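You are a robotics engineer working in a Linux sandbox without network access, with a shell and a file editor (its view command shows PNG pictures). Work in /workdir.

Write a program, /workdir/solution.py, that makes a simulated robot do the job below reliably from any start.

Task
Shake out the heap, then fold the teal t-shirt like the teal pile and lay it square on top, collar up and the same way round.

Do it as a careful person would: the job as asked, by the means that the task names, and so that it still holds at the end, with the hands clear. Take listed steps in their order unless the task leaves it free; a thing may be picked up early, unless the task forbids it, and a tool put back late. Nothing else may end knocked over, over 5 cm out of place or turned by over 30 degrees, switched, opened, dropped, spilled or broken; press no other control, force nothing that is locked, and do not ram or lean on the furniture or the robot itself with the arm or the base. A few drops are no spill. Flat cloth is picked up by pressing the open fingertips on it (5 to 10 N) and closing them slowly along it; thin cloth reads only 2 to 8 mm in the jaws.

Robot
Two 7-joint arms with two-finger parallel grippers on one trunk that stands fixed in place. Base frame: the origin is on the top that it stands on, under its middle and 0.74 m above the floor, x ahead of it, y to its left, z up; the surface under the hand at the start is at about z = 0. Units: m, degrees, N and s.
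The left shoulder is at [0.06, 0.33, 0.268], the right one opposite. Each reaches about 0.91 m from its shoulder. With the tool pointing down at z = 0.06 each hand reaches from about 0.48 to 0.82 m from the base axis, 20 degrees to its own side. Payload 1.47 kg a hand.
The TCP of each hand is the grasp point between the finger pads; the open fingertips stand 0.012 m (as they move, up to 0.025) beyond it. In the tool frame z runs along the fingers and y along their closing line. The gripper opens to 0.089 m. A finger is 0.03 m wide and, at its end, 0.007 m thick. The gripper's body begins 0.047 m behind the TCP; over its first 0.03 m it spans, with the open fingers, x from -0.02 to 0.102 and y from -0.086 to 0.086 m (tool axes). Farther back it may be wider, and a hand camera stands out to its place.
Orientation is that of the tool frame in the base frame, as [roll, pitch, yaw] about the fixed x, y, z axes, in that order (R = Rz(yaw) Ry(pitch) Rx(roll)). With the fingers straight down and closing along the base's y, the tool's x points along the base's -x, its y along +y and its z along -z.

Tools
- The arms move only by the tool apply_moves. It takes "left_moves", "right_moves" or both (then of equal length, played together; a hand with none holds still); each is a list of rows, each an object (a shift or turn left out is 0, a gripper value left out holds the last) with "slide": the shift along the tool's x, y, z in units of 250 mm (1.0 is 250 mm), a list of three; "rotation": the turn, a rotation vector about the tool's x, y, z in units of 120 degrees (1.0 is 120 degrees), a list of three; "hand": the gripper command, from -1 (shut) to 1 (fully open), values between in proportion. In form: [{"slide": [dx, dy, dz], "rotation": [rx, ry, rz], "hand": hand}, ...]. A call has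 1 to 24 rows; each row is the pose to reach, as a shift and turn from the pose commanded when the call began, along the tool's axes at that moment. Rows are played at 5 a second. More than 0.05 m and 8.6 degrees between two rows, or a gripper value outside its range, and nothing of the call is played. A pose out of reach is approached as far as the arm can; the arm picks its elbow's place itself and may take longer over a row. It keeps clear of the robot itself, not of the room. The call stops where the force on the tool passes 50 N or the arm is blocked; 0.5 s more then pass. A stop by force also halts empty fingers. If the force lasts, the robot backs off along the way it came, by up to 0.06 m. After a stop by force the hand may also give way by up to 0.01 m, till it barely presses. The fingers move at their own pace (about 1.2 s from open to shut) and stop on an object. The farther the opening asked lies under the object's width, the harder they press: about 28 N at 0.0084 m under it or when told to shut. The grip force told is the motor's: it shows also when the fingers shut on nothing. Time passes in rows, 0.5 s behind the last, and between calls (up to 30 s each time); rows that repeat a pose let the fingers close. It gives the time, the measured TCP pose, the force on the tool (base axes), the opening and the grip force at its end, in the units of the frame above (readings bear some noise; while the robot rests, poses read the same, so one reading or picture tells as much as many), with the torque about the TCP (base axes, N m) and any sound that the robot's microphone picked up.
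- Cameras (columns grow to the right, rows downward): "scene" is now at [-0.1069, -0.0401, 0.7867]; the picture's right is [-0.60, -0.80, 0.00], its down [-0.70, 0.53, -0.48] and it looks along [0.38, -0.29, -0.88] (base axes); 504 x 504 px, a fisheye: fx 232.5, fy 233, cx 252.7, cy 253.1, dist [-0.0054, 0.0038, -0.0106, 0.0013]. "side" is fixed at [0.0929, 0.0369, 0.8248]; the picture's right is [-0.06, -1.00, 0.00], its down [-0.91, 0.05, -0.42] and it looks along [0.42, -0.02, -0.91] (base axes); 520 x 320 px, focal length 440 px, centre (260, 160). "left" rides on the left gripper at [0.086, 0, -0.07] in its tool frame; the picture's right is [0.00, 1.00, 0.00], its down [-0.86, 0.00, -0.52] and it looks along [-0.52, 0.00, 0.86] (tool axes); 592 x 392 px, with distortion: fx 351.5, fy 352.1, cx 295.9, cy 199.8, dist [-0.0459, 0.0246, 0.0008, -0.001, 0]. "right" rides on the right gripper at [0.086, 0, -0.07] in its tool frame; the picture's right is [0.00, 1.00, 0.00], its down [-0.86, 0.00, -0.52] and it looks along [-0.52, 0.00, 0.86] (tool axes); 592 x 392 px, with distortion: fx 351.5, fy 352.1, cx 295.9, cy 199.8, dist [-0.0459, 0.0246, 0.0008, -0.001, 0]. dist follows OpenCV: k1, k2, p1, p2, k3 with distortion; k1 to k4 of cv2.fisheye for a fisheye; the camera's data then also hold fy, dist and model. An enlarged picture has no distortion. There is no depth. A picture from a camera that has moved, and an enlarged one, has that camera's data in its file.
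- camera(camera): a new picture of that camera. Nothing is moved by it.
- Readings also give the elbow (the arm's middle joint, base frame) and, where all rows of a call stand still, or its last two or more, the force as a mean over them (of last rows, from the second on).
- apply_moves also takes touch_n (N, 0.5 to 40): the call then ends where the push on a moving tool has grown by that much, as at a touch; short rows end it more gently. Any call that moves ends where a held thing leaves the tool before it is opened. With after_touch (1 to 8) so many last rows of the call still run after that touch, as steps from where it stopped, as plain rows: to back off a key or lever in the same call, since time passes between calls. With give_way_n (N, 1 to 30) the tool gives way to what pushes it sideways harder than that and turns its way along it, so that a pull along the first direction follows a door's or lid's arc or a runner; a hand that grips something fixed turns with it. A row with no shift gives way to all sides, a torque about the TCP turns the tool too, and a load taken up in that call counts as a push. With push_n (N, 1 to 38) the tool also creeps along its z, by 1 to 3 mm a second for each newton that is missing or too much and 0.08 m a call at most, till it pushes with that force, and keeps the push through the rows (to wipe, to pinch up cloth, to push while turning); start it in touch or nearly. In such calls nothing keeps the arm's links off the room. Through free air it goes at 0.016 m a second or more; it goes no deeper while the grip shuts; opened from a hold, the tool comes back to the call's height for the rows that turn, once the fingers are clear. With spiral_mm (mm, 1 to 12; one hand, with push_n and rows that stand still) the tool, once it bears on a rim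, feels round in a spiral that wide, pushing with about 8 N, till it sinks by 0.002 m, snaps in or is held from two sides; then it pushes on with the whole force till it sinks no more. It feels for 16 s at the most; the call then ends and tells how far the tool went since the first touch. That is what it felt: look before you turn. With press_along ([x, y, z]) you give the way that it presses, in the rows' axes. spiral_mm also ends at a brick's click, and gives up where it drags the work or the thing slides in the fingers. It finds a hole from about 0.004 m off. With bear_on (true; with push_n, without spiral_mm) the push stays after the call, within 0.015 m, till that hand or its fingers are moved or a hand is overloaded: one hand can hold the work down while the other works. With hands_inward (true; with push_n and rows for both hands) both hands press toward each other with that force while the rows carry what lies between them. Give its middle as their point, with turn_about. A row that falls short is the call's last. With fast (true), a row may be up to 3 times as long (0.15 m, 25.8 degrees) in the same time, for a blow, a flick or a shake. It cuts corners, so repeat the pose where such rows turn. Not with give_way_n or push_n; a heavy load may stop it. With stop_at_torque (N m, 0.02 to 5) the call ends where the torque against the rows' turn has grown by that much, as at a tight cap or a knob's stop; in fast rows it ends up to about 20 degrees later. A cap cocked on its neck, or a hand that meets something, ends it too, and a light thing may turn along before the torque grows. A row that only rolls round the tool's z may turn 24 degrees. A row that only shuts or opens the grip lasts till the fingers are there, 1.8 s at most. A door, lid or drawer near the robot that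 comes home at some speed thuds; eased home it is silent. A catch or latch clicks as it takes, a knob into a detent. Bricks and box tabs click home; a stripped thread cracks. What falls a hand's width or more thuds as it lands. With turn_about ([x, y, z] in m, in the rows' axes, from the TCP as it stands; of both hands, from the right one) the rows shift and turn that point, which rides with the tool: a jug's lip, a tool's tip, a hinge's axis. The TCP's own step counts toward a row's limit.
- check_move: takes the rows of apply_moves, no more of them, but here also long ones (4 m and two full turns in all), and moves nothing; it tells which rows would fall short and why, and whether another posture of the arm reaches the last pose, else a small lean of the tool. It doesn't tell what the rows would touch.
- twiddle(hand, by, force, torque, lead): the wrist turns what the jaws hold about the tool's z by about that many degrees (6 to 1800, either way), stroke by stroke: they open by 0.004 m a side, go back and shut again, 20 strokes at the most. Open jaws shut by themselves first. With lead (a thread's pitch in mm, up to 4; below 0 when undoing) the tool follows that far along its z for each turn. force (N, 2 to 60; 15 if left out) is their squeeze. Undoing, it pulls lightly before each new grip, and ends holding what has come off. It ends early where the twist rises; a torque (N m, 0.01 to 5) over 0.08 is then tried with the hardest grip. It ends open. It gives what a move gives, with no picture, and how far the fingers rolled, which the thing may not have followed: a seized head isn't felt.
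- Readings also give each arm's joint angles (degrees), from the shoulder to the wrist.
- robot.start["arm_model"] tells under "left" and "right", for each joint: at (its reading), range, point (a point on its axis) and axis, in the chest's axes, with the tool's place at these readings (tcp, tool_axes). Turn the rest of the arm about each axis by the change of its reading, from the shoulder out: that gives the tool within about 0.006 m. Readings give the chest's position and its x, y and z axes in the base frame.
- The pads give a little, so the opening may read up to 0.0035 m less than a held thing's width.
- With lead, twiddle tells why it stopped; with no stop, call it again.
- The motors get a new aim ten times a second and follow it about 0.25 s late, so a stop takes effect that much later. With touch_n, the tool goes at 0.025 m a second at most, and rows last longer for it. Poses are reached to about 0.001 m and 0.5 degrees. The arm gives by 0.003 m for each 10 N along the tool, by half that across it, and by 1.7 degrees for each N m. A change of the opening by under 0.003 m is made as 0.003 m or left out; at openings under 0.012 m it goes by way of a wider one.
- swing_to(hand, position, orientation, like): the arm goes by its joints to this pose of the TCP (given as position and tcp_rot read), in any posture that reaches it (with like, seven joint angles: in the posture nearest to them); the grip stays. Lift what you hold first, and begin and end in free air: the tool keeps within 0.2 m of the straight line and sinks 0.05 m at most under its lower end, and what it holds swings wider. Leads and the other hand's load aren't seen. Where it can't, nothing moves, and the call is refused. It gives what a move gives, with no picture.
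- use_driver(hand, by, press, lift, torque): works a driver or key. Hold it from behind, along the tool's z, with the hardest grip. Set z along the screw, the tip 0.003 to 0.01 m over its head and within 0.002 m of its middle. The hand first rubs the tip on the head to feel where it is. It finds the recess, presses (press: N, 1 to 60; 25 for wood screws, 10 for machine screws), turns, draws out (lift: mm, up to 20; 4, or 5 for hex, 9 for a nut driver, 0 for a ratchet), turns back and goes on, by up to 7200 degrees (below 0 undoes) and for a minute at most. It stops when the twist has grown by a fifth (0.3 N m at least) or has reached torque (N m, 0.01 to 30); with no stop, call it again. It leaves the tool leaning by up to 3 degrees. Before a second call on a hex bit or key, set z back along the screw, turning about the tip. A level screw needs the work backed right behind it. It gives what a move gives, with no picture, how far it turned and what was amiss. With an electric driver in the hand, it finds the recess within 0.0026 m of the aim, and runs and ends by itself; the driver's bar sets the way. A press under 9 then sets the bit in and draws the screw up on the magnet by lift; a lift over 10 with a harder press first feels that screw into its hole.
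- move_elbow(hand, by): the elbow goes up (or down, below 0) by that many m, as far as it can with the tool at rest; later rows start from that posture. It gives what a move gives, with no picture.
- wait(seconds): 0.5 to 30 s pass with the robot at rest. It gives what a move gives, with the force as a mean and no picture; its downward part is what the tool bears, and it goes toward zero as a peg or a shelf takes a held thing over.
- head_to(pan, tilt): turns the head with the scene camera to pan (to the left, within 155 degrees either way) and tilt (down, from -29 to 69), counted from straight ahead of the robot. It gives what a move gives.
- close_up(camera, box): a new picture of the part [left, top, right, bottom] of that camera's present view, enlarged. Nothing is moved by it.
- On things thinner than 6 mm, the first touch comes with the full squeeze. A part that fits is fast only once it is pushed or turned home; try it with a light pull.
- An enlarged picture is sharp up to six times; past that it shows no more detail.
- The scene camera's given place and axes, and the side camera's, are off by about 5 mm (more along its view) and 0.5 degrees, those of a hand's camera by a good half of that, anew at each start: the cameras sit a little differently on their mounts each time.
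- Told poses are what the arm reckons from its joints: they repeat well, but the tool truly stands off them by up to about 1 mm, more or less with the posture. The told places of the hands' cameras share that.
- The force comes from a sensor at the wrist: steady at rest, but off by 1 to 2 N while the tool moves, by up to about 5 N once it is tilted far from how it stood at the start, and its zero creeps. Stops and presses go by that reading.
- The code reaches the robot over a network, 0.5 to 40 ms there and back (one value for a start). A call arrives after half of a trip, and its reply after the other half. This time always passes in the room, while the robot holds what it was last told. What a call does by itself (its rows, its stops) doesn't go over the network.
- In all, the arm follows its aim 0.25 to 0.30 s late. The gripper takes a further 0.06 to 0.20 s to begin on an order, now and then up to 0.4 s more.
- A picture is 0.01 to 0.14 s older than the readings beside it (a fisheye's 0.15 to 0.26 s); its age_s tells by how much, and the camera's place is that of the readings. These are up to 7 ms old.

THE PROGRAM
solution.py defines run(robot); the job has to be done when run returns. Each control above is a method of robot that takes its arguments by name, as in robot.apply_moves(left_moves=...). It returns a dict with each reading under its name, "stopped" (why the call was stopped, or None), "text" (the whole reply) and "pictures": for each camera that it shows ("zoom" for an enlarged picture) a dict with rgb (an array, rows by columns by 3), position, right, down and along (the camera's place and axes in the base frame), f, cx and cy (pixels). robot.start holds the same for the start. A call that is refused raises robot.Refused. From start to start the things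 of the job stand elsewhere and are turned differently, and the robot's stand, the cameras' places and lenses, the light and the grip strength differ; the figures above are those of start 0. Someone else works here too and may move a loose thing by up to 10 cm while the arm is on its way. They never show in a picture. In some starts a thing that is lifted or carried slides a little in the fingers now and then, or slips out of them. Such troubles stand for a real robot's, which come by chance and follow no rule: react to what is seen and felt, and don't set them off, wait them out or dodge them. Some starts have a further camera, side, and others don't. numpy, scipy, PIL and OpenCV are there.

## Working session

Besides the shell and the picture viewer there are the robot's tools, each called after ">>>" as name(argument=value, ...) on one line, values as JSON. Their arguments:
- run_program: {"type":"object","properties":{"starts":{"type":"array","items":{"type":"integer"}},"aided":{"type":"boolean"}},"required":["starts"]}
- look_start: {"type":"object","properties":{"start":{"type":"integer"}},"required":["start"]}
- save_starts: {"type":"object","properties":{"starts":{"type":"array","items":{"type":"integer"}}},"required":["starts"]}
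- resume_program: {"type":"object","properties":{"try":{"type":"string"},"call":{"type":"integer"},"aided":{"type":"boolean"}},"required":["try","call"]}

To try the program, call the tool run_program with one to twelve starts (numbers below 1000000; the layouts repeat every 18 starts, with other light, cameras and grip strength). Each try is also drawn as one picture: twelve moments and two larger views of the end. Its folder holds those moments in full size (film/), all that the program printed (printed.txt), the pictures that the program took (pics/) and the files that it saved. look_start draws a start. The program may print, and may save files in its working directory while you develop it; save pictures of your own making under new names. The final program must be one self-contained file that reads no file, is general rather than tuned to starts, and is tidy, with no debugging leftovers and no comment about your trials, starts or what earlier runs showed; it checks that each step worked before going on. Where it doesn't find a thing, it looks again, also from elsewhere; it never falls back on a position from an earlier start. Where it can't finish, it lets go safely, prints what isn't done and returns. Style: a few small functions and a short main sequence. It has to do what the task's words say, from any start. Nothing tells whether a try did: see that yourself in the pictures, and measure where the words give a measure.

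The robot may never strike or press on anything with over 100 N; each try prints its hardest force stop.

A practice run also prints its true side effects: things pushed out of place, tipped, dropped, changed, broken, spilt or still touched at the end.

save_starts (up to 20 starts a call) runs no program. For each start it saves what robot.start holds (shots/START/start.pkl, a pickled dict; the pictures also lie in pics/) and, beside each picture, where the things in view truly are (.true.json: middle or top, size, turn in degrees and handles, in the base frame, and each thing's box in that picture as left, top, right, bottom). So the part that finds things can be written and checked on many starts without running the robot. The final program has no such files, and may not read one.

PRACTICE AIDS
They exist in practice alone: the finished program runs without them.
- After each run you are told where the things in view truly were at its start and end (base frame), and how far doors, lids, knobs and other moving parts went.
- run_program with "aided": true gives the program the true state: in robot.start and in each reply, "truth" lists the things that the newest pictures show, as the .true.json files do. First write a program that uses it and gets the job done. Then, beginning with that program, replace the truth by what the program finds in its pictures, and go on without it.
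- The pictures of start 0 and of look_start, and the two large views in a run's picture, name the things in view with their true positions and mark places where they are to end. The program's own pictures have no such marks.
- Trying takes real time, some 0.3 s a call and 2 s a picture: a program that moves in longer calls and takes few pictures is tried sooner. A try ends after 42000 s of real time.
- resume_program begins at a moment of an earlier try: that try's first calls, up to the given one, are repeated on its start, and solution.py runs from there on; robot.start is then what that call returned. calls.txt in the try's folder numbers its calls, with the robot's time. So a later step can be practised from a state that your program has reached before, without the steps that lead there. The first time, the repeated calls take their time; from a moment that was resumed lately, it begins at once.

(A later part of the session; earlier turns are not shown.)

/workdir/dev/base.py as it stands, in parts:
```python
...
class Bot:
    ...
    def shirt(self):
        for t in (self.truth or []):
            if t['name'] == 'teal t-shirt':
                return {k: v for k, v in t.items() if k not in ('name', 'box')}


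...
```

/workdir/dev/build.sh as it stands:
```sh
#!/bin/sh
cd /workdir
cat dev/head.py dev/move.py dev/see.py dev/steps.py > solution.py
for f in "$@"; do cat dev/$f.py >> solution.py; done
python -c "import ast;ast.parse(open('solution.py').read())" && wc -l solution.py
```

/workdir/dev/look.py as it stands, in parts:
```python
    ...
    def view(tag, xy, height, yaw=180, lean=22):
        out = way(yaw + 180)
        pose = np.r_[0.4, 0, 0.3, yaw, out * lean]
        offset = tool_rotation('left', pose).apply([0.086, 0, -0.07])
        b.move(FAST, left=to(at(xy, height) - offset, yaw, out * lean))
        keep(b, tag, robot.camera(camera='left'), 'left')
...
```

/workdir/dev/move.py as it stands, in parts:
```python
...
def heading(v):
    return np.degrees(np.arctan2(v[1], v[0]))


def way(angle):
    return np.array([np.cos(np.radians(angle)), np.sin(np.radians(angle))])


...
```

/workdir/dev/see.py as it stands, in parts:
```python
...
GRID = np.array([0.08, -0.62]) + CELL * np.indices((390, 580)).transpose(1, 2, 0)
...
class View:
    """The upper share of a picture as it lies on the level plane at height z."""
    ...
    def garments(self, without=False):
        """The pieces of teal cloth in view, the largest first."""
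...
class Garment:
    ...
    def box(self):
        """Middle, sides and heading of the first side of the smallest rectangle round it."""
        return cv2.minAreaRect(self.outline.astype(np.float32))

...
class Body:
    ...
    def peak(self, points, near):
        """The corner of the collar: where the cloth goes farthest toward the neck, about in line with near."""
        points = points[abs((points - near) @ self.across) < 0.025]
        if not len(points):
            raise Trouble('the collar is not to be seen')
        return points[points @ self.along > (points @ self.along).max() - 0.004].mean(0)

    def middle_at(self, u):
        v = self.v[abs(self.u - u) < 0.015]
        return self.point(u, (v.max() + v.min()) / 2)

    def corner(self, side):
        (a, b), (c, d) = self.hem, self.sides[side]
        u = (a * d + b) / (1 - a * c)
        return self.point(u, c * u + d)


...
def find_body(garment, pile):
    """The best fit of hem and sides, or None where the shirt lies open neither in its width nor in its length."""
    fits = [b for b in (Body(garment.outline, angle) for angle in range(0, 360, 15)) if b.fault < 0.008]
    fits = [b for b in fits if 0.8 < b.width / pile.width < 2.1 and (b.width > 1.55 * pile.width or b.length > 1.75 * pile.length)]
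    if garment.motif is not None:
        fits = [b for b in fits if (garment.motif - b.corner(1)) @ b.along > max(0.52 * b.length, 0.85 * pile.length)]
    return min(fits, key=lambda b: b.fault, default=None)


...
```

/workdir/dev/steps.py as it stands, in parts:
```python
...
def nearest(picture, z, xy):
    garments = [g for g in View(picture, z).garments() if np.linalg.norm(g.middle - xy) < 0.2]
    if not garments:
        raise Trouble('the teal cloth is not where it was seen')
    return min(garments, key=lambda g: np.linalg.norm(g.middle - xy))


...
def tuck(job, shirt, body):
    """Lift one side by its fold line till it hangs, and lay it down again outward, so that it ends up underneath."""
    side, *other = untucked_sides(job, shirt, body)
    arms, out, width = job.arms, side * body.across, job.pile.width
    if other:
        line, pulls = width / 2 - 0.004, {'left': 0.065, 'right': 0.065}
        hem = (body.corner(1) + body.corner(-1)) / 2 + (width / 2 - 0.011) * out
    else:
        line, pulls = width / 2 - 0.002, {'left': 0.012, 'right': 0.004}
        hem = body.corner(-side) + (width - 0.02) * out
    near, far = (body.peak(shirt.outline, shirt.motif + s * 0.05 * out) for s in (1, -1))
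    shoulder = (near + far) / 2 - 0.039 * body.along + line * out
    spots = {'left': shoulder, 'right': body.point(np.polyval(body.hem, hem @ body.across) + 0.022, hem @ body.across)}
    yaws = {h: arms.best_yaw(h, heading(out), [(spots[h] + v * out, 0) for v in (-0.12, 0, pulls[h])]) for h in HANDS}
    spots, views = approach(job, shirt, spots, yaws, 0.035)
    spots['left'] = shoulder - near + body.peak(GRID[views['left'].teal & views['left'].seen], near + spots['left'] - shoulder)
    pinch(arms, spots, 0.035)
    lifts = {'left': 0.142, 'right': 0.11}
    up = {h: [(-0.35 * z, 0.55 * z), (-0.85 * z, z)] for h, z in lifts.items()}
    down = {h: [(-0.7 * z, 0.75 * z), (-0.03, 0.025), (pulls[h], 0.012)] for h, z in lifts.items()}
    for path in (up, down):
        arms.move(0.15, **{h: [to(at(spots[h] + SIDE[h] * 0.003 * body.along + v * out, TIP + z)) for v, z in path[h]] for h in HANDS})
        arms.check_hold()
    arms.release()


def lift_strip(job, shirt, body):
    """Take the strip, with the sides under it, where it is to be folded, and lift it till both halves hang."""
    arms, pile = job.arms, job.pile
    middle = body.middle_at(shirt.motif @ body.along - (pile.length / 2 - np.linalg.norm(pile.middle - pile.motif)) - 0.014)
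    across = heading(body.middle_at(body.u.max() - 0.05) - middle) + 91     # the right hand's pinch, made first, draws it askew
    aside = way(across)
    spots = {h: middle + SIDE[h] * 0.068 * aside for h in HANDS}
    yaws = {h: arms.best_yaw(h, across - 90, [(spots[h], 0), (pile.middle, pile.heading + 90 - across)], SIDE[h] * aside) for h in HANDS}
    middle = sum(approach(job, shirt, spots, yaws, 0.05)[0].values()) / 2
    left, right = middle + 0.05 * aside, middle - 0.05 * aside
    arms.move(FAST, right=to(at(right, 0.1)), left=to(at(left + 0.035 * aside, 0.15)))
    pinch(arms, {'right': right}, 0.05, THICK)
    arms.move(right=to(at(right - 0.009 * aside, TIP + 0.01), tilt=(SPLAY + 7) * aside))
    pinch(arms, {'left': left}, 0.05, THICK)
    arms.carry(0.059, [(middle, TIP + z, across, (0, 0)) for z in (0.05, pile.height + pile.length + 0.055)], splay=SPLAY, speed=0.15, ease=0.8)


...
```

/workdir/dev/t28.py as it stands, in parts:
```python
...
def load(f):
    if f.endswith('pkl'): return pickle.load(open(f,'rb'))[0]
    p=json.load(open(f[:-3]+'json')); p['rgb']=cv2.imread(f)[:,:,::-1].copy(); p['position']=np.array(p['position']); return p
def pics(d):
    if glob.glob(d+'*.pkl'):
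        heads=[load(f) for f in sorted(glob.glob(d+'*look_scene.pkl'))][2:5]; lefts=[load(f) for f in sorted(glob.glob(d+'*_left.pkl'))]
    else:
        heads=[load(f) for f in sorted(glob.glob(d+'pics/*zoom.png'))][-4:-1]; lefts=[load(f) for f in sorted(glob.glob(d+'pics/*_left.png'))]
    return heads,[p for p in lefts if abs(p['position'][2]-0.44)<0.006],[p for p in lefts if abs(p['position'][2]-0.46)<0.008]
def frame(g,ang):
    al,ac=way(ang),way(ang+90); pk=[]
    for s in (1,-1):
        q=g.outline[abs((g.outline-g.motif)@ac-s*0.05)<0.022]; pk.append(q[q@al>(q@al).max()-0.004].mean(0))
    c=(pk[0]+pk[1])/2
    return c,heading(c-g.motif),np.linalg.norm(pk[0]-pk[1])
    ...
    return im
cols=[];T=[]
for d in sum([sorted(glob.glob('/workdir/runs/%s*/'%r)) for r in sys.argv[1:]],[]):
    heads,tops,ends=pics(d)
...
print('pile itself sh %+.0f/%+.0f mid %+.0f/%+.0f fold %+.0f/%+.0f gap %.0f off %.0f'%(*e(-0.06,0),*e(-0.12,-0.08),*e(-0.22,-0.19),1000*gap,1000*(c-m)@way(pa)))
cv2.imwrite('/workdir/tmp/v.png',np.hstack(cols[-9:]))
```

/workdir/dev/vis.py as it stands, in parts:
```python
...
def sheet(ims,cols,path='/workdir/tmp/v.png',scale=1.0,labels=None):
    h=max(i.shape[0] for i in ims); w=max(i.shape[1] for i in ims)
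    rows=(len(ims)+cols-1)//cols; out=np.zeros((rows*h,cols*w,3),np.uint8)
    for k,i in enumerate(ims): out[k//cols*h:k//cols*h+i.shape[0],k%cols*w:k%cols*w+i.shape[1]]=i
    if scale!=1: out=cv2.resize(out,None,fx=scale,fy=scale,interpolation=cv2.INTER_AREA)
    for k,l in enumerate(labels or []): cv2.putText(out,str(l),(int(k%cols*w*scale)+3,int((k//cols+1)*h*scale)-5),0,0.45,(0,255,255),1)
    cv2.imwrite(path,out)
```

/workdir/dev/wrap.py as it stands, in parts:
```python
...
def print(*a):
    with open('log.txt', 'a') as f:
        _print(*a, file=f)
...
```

View /workdir/tmp/v.png

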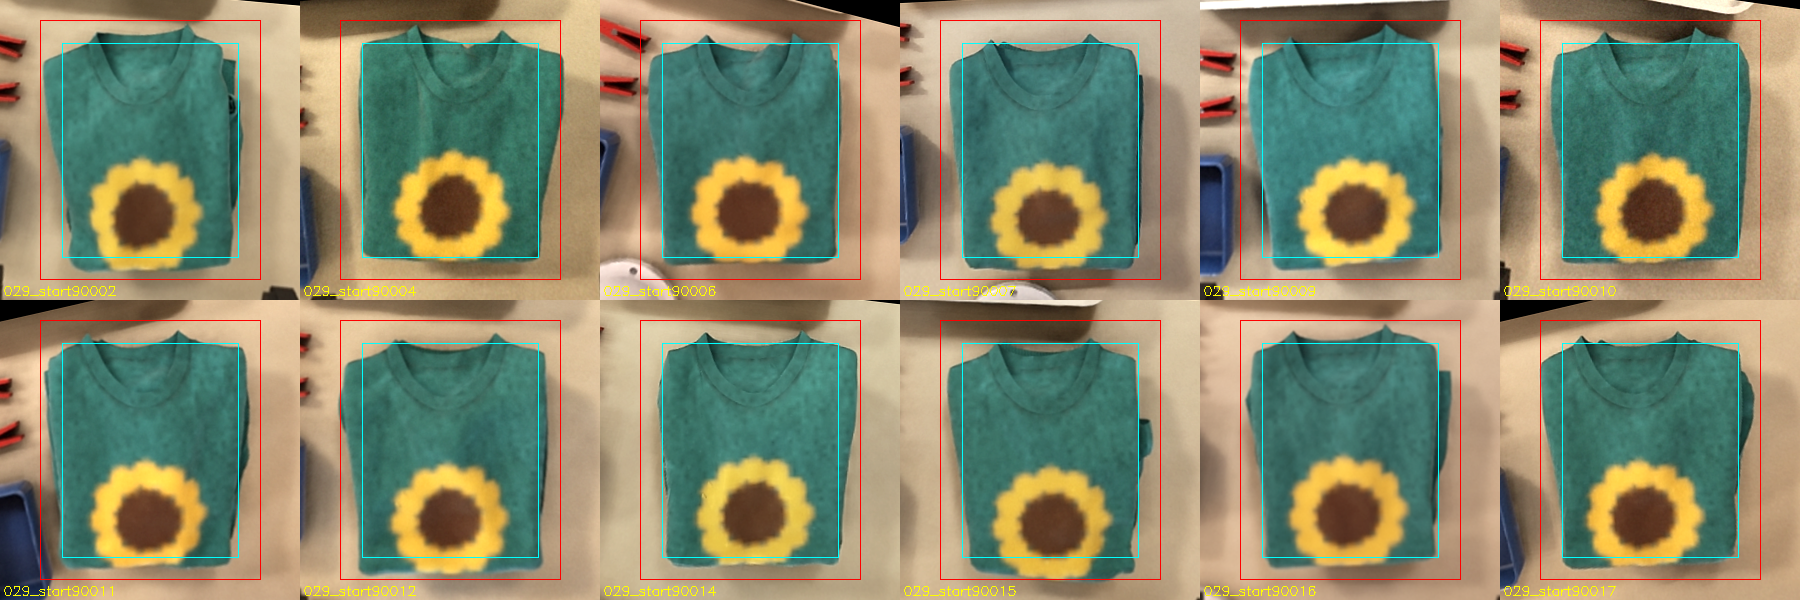

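```bash
cd /workdir && python - <<'EOF'
import sys,glob,json,cv2,numpy as np; sys.path.insert(0,'/workdir/dev'); import vis
ims=[];lab=[]
for d in sorted(glob.glob('/workdir/runs/029*/')):
    f=sorted(glob.glob(d+'pics/*zoom.png'))[-1]
    im=cv2.imread(f); 
    h,w=im.shape[:2]
    im=im[int(0.1*h):int(0.75*h),0:int(0.6*w)]
    ims.append(np.clip(im*min(2.5,200/np.percentile(im,90)),0,255).astype(np.uint8)); lab.append(d[-6:-1])
print(h,w)
vis.sheet(ims,6,labels=lab,scale=300/ims[0].shape[1])
EOF
```

```text
504 504
```

View /workdir/tmp/v.png

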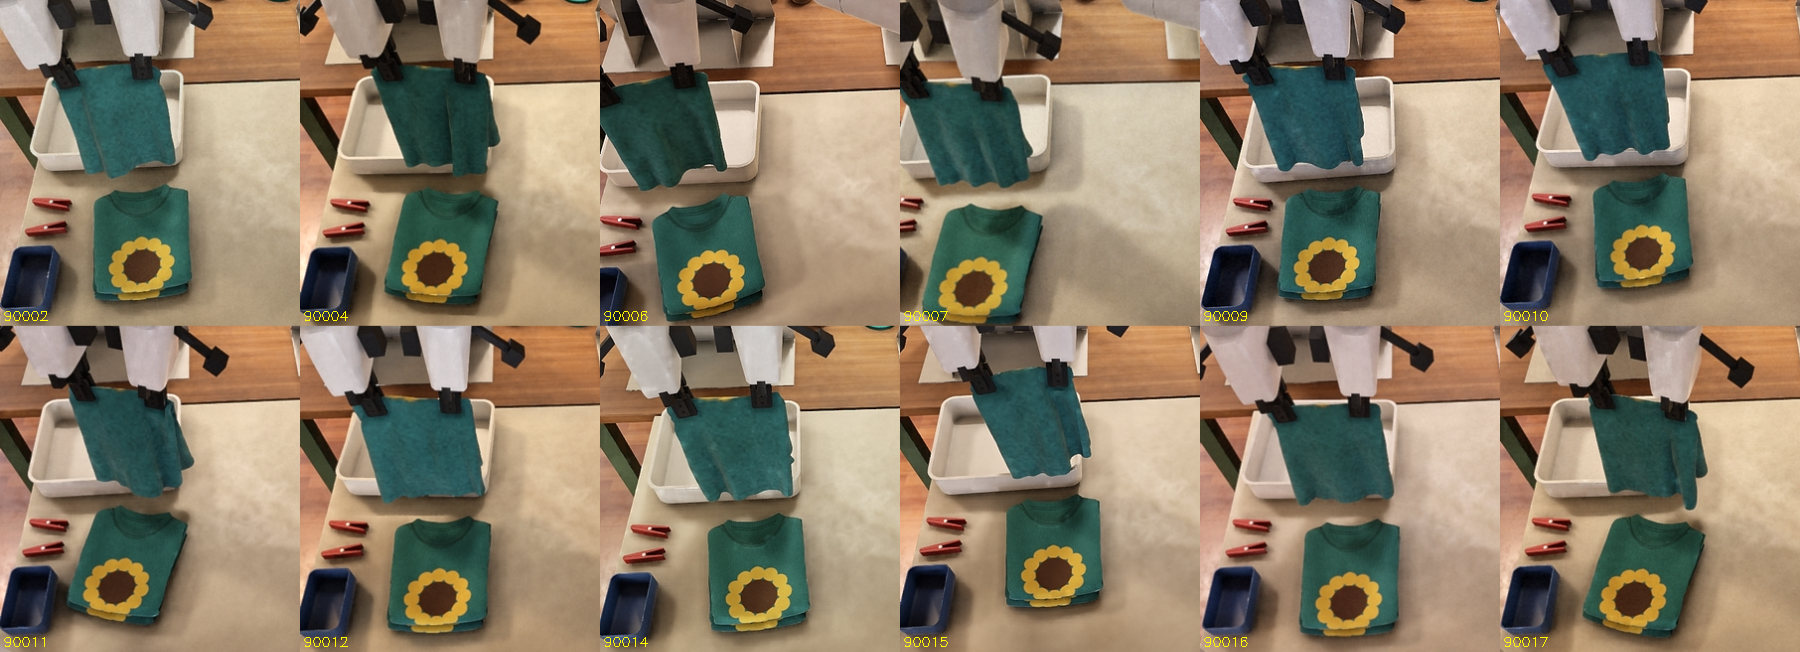

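```bash
cd /workdir && python dev/t28.py 029 | cut -c1-200 && python - <<'EOF'
import re
s=open('/workdir/dev/t28.py').read().replace("cols[-9:]","[cols[i] for i in (0,1,6,7,8,9,10,11)]")
import sys; sys.argv=['x','029']
import io,contextlib
with contextlib.redirect_stdout(io.StringIO()): exec(s)
EOF
```

```text
029_start90002    one +78 +71 | strip sh +79/-78 mid +77/-80 fold +78/-79 gap 102 hem +78/-99 | final sh +101/-89 mid +96/-97 fold +75/-87 gap 80 off +118 +6 turn +0.1
029_start90004    one +85 +75 | strip sh +88/-90 mid +89/-87 fold +90/-85 gap 100 hem +91/-80 | final sh +96/-106 mid +96/-105 fold +86/-90 gap 89 off +118 -8 turn -2.6
029_start90006    one +85 +78 | strip sh +92/-83 mid +90/-83 fold +88/-81 gap 106 hem +93/-83 | final sh +102/-89 mid +100/-90 fold +83/-87 gap 91 off +111 -2 turn -1.4
029_start90007    one +75 +76 | strip sh +83/-89 mid +82/-86 fold +86/-79 gap 102 hem +98/-74 | final sh +95/-95 mid +92/-94 fold +84/-90 gap 94 off +109 +5 turn +0.9
029_start90009    one +79 +75 | strip sh +82/-86 mid +83/-83 fold +84/-76 gap 100 hem +92/-73 | final sh +95/-91 mid +95/-92 fold +86/-83 gap 98 off +116 +11 turn +4.8
029_start90010    one +78 +77 | strip sh +93/-89 mid +90/-87 fold +92/-81 gap 102 hem +95/-73 | final sh +100/-97 mid +100/-96 fold +89/-87 gap 93 off +116 -1 turn +0.4
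029_start90011    one +80 +76 | strip sh +81/-90 mid +83/-86 fold +87/-78 gap 101 hem +100/-65 | final sh +90/-109 mid +90/-109 fold +90/-85 gap 92 off +114 +17 turn +4.3
029_start90012    one +85 +81 | strip sh +88/-91 mid +88/-87 fold +87/-81 gap 100 hem +95/-81 | final sh +107/-97 mid +106/-96 fold +90/-91 gap 94 off +109 +2 turn +0.3
029_start90014    one +78 +76 | strip sh +80/-90 mid +81/-90 fold +87/-81 gap 99 hem +90/-72 | final sh +94/-103 mid +93/-101 fold +86/-87 gap 96 off +115 -4 turn -0.2
029_start90015    one +77 +75 | strip sh +85/-89 mid +84/-84 fold +82/-75 gap 104 hem +85/-72 | final sh +99/-87 mid +96/-102 fold +81/-81 gap 87 off +107 +3 turn +1.3
029_start90016    one +84 +76 | strip sh +84/-81 mid +83/-80 fold +82/-78 gap 106 hem +90/-78 | final sh +92/-109 mid +92/-105 fold +81/-85 gap 90 off +116 +12 turn +2.8
029_start90017    one +79 +76 | strip sh +81/-90 mid +83/-86 fold +86/-79 gap 103 hem +95/-78 | final sh +94/-113 mid +92/-114 fold +82/-91 gap 89 off +112 +17 turn +3.3
[80, 76, 85, -87, 85, -85, 86, -79, 102, 92, -77, 97, -99, 96, -100, 84, -87, 91, 113, 5, 1]
[3, 2, 5, 4, 4, 3, 4, 2, 2, 6, 8, 5, 9, 4, 7, 4, 3, 4, 4, 8, 2]
pile itself sh +89/-90 mid +89/-90 fold +86/-85 gap 94 off 106
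```

View /workdir/tmp/v.png

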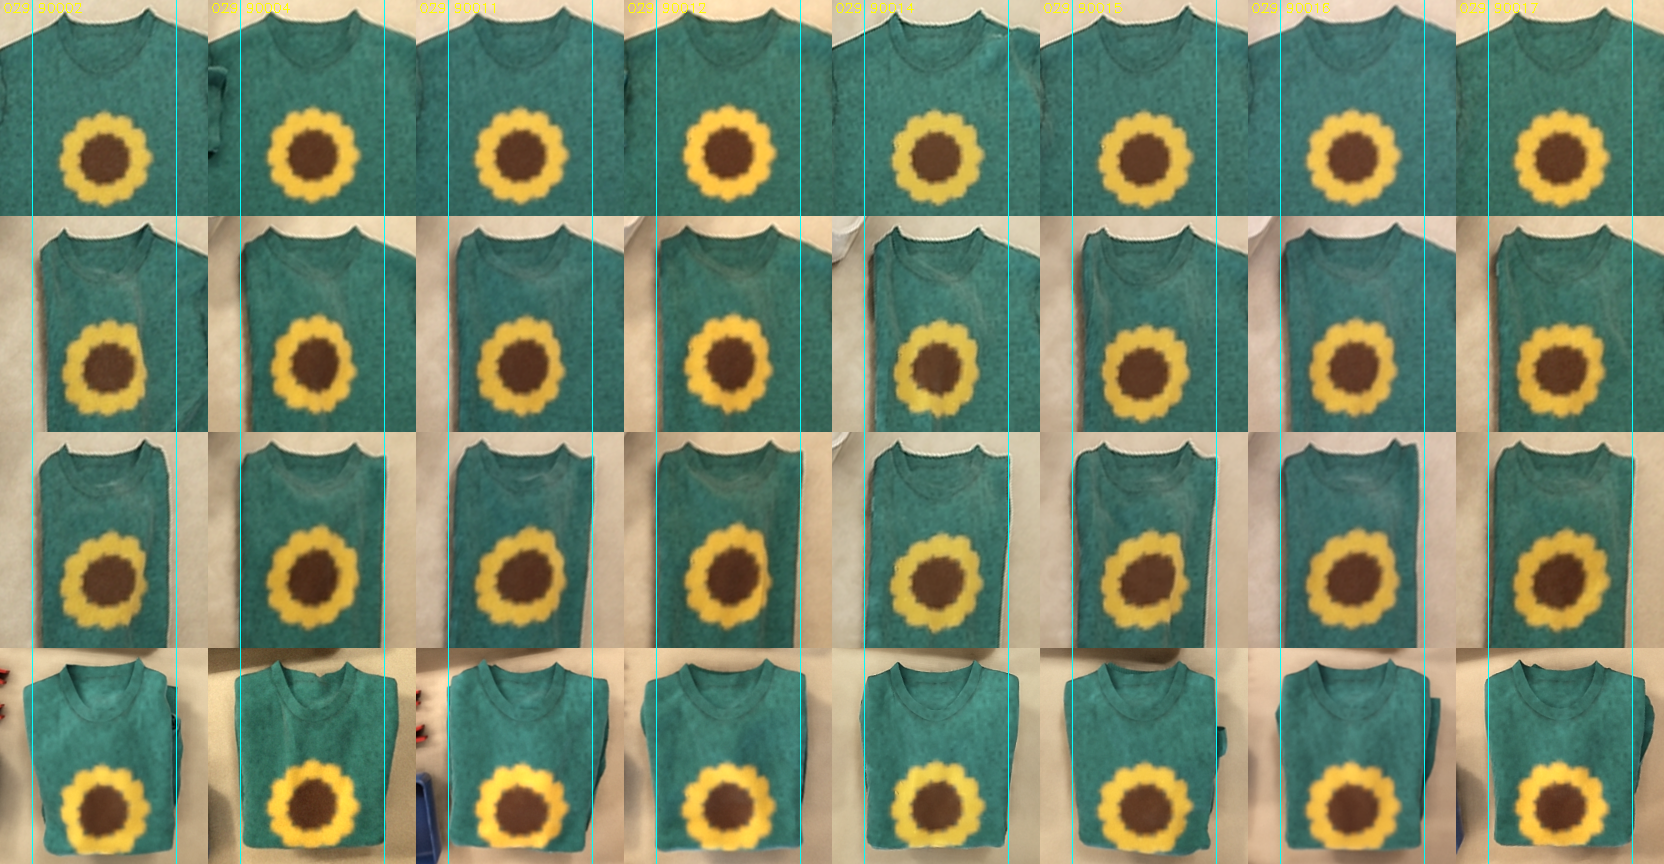

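```bash
cd /workdir && cat > dev/t31.py <<'EOF'
"""t31.py: what in the strip predicts the collar's final sideways offset"""
import sys,glob,json,pickle,cv2,numpy as np; sys.path.insert(0,'/workdir/dev'); import vis
src=open('/workdir/dev/t28.py').read(); exec(src[:src.index('cols=[];T=[]')])
class Pl: width,length=0.18,0.218
SK={'020':90,'021':93,'027':93,'028':93,'029':91,'030':92,'031':92,'032':92}; EX={0:4,3:-4,8:0,1:-3,5:3,13:0}
rows=[]
for d in sum([sorted(glob.glob('/workdir/runs/%s*/'%r)) for r in sys.argv[1:]],[]):
    run=d[14:17]; heads,tops,ends=pics(d)
    if not ends:
        ends=[p for p in [load(f) for f in sorted(glob.glob(d+'pics/*_left.png'))] if p['position'][2]>0.42][2:]
    if not ends or len(heads)<3: print(d,'skip'); continue
    sk=SK[run]+(EX[int(d[23:-1])] if run=='028' else 0)
    xy=tops[1]['position'][:2]-(0.11,0); top=nearest(tops[1],0.038,xy); m,sides,pa=top.box(); m=np.array(m); pa+=90*max(range(4),key=lambda k:way(pa+90*k)@(m-top.motif))
    f=nearest(ends[0],0.06,xy); c,a,gap=frame(f,pa); off=1000*(c-m)@way(pa+90); turn=(a-pa+180)%360-180; poff=1000*(f.motif-top.motif)@way(pa+90)
    g=[g for g in View(heads[2]).garments() if g.area>0.055][0]; b=find_body(g,Pl)
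    if b is None: print(d,'no body'); continue
    mid=b.middle_at(g.motif@b.along-0.06); ax=heading(b.middle_at(b.u.max()-0.05)-mid); line=ax+sk-90
    pk=[b.peak(g.outline,g.motif+s*0.05*b.across) for s in (1,-1)]
    rel=lambda x:(x-line+90)%180-90
    peaks=rel(heading(pk[0]-pk[1])-90); hem=rel(heading(b.corner(1)-b.corner(-1))-90); cp=rel(heading(sum(pk)/2-g.motif)); low=rel(heading(mid-b.middle_at(b.u.min()+0.04)))
    pts=GRID[cv2.medianBlur((g.view.yellow&g.mask).astype(np.uint8),3)>0].astype(np.float32); pts=pts[np.linalg.norm(pts-g.motif,axis=1)<0.08]
    q=(pts-g.motif)@np.array([way(line),way(line+90)]).T*1000
    M=cv2.moments(cv2.convexHull(q.astype(np.float32))); sh=np.degrees(M['mu11']/M['mu02']); asp=np.sqrt(M['mu02']/M['mu20'])
    rows.append([off,turn,poff,sk-90,peaks,hem,cp,low,sh,asp]); print(d[14:-1].ljust(16),' '.join('%+6.1f'%x for x in rows[-1][:-1]),'%.2f'%asp)
R=np.array(rows); names='off turn poff skew peaks hem colprint lowaxis shear aspect'.split()
print(names); print(np.round(R.mean(0),1)); print(np.round(R.std(0),1)); print(np.round(np.corrcoef(R.T)[:2],2))
import itertools
res=[]
for k in (1,2,3):
    for cs in itertools.combinations(range(3,10),k):
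        A=np.c_[R[:,cs],np.ones(len(R))]; w=np.linalg.lstsq(A,R[:,0],rcond=None)[0]; H=np.diag(A@np.linalg.pinv(A))
        res.append((np.sqrt(np.mean(((R[:,0]-A@w)/(1-H))**2)),[names[i] for i in cs],np.round(w,2)))
for r in sorted(res,key=lambda r:r[0])[:8]+[r for r in res if len(r[1])==1]: print('%.1f'%r[0],r[1],r[2])
EOF
python dev/t31.py 020 021 027 028 029
```

```text
020_start33        -1.4   +0.7   -6.2   +0.0   +3.8   +4.1   +2.1   +0.8   -7.5 0.92
020_start34        +7.3   +2.1   -0.2   +0.0   +4.6   +4.1   +2.3   +1.7   -4.9 0.87
020_start36        +7.2   +2.2   -0.4   +0.0   +1.7   +1.2   +1.1   -0.0   -7.0 0.85
020_start37        +8.0   +2.6   -1.3   +0.0   +2.4   +1.0   +1.7   +2.3   -6.0 0.92
020_start38       +22.2   +3.1  +10.1   +0.0   +4.4   +0.4   +1.3   +1.9   -8.1 0.93
020_start49        -2.5   +0.0   -3.5   +0.0   +2.9   +0.5   +1.3   +0.3   -4.3 0.86
/workdir/runs/021_start41/ skip
/workdir/runs/021_start42/ skip
/workdir/runs/021_start43/ skip
/workdir/runs/021_start45/ skip
/workdir/runs/021_start46/ skip
/workdir/runs/021_start48/ skip
027_start1009      -3.0   -0.9   -1.7   +3.0   -0.4   -3.6   -2.1   -2.3   -9.1 0.83
027_start1013      +6.5   +2.1   -0.9   +3.0   +1.2   +1.9   -0.4   -0.7   -8.5 0.92
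027_start731042    -1.7   -0.4   -2.8   +3.0   -0.7   -0.0   -0.8   -1.7   -8.1 0.90
027_start731047    -8.6   -2.8   -2.0   +3.0   +0.1   -1.4   -1.9   -2.8   -7.7 0.88
027_start90000    -12.5   -2.9   -3.8   +3.0   +0.6   +0.4   -0.7   -2.0   -8.4 0.97
027_start90003     -8.8   +1.9  -10.7   +3.0   -0.6   -1.9   -1.3   -2.7   -5.5 0.86
028_start0        -21.3   -4.9   -6.5   +7.0   -3.5   -5.6   -5.7   -7.3   -8.6 0.92
028_start1         +9.5   +3.0   -1.4   +0.0   +2.9   +2.2   +1.7   -1.0   -5.5 0.90
028_start13        +2.4   +2.4   -6.8   +3.0   +2.6   -0.3   -0.7   -2.7   -2.3 0.89
028_start3        +10.4   +1.9   +4.2   -1.0   +6.3   +4.9   +3.4   +1.3   -8.3 0.85
028_start5         +6.1   +3.3   -5.2   +6.0   -3.4   -3.2   -2.3   -5.7   -7.4 0.92
028_start8         -9.4   -2.3   -5.0   +3.0   -1.0   -2.9   -0.7   -2.4   -8.2 1.00
029_start90002     +5.8   +0.1   +3.8   +1.0   +2.1   +1.8   -0.9   +1.6   -8.8 0.91
029_start90004     -8.3   -2.6   -1.5   +1.0   -0.5   -2.3   +0.1   -0.4   -5.7 0.92
029_start90006     -1.7   -1.4   +1.7   +1.0   +1.4   -1.3   -1.8   -1.6   -6.8 0.91
029_start90007     +5.2   +0.9   +0.3   +1.0   +0.7   -0.9   +0.8   -1.2   -7.6 0.90
029_start90009    +10.5   +4.8   -2.8   +1.0   +2.7   +3.3   +1.1   -0.7   -6.8 0.85
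029_start90010     -1.2   +0.4   -4.8   +1.0   +0.3   +0.7   +0.6   -1.0   -8.1 0.94
029_start90011    +17.1   +4.3   +3.3   +1.0   +0.6   +2.3   +2.5   -1.1   -8.0 0.91
029_start90012     +2.1   +0.3   +0.7   +1.0   +0.3   -1.5   -0.1   -0.3   -7.0 0.84
029_start90014     -3.7   -0.2   -5.1   +1.0   -0.6   +3.0   +1.8   +0.9   -6.2 0.96
029_start90015     +3.3   +1.3   -1.5   +1.0   +1.9   +1.2   +0.7   +0.2  -10.3 0.88
029_start90016    +11.7   +2.8   +3.1   +1.0   +2.6   -0.2   -1.0   -2.3   -6.6 0.95
029_start90017    +17.3   +3.3   +7.1   +1.0   +0.7   -0.3   +1.4   +0.4   -8.2 0.96
['off', 'turn', 'poff', 'skew', 'peaks', 'hem', 'colprint', 'lowaxis', 'shear', 'aspect']
[ 2.3  0.8 -1.3  1.6  1.2  0.3  0.1 -1.  -7.2  0.9]
[9.4 2.3 4.3 1.8 2.1 2.4 1.8 2.1 1.6 0. ]
[[ 1.    0.87  0.73 -0.56  0.57  0.52  0.63  0.53  0.01 -0.09]
 [ 0.87  1.    0.33 -0.42  0.46  0.53  0.59  0.37  0.21 -0.2 ]]
7.8 ['colprint'] [3.23 1.91]
8.0 ['colprint', 'shear'] [ 3.33 -0.63 -2.62]
8.2 ['peaks', 'colprint'] [1.12 2.3  0.67]
8.2 ['colprint', 'aspect'] [ 3.22 -8.56  9.65]
8.2 ['hem', 'colprint'] [0.01 3.22 1.91]
8.3 ['colprint', 'lowaxis'] [2.99 0.25 2.17]
8.3 ['peaks', 'colprint', 'shear'] [ 1.24  2.32 -0.8  -5.23]
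8.3 ['colprint', 'shear', 'aspect'] [  3.31  -0.69 -13.16   8.86]
8.7 ['skew'] [-3.    7.08]
8.5 ['peaks'] [ 2.51 -0.73]
8.6 ['hem'] [2.01 1.77]
7.8 ['colprint'] [3.23 1.91]
8.8 ['lowaxis'] [2.4  4.56]
9.9 ['shear'] [0.04 2.54]
10.1 ['aspect'] [-19.88  20.27]
```

```bash
cd /workdir && python - <<'EOF'
s=open('dev/steps.py').read()
def rep(a,b):
    global s
    assert s.count(a)==1,a
    s=s.replace(a,b)
rep("width / 2 - 0.004, {","width / 2 - 0.008, {")
rep("(width / 2 - 0.011) * out","(width / 2 - 0.013) * out")
rep("width / 2 - 0.002, {","width / 2 - 0.006, {")
rep("(width - 0.02) * out","(width - 0.025) * out")
rep("""    near, far = (body.peak(shirt.outline, shirt.motif + s * 0.05 * out) for s in (1, -1))
    shoulder = (near + far) / 2 - 0.039 * body.along + line * out
""","""    near, far = body.collar(shirt)[::side]
    shoulder = (near + far) / 2 - 0.039 * body.along + line * out
""")
rep("""    across = heading(body.middle_at(body.u.max() - 0.05) - middle) + 91     # the right hand's pinch, made first, draws it askew
""","""    across = heading(sum(body.collar(shirt)) / 2 - shirt.motif) + 90.5
""")
open('dev/steps.py','w').write(s)
s=open('dev/see.py').read()
rep("""    def middle_at(self, u):
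""","""    def collar(self, shirt):
        \"\"\"The left and the right corner of the collar.\"\"\"
        return [self.peak(shirt.outline, shirt.motif + side * 0.05 * self.across) for side in (1, -1)]

    def middle_at(self, u):
""")
rep("if 0.8 < b.width / pile.width","if 0.75 < b.width / pile.width")
open('dev/see.py','w').write(s)
EOF
cat dev/smoke.py; dev/build.sh var wrap && timeout 550 python dev/smoke.py 2>&1 | tail -12 | cut -c1-200; dev/build.sh
```

```text
import sys,os,pickle,glob; sys.path[:0]=['/workdir/dev','/workdir']
os.makedirs('/workdir/tmp/smoke',exist_ok=True); os.chdir('/workdir/tmp/smoke')
for f in glob.glob('*'): os.remove(f)
import fake, solution as S, numpy as np
L=lambda f:pickle.load(open(glob.glob('/workdir/runs/'+f+'.pkl')[0],'rb'))[:2]
for hang in ('008_start3/s01_hang1','008_start0/s01_hang1'):
    looks=['013_start3/a_head','012_start3/s02_laid1','017_start31/s047_look_scene','017_start31/s060_look_scene','017_start31/s073_look_scene']
    last=[]
    lefts=['013_start3/a_left','013_start3/b_pile1','013_start3/b_pile2','013_start3/c_heap']
    def pics(self,cam,box):
        tag=S.STATE['robot'].tag
        if cam=='scene' and tag=='look': last[:]=[looks[0]]
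        if cam=='left' and tag=='tuck': return L(last[0])
        if cam=='scene': return L(looks.pop(0) if tag=='look' else hang if tag=='shake_out' else '013_start3/a_head')
        if cam=='left' and lefts: return L(lefts.pop(0))
        return L('013_start3/a_right' if tag=='start' else '013_start3/b_pile2')
    S.offset=lambda *a:(np.zeros(2),1)
    f=fake.Fake(12,pics); S.STATE.clear()
    for h in S.HANDS: f.r[h+'_gripper_width']=0.0888
    S.run(f); print(f.r['time'],f.calls)
931 solution.py
The shirt lies folded on the pile.
END neck [0.206, -0.3, 0.005] corners [[0.187, -0.319, 0.002], [0.292, -0.123, 0.004], [0.237, -0.104, 0.004], [0.105, -0.285, 0.008]] own [[0.188, -0.137, 0.001], [0.212, -0.205, 0.001], [0.124, -0.2

166.79999999999998 112
The shirt lies folded on the pile.
END neck [0.206, -0.3, 0.005] corners [[0.187, -0.319, 0.002], [0.292, -0.123, 0.004], [0.237, -0.104, 0.004], [0.105, -0.285, 0.008]] own [[0.188, -0.137, 0.001], [0.212, -0.205, 0.001], [0.124, -0.2
The shirt lies folded on the pile.
END neck [0.206, -0.3, 0.005] corners [[0.187, -0.319, 0.002], [0.292, -0.123, 0.004], [0.237, -0.104, 0.004], [0.105, -0.285, 0.008]] own [[0.188, -0.137, 0.001], [0.212, -0.205, 0.001], [0.124, -0.2

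169.95000000000005 113
791 solution.py
```

```bash
cd /workdir && cp solution.py tmp/solution_030.py
```

```text
(no output)
```

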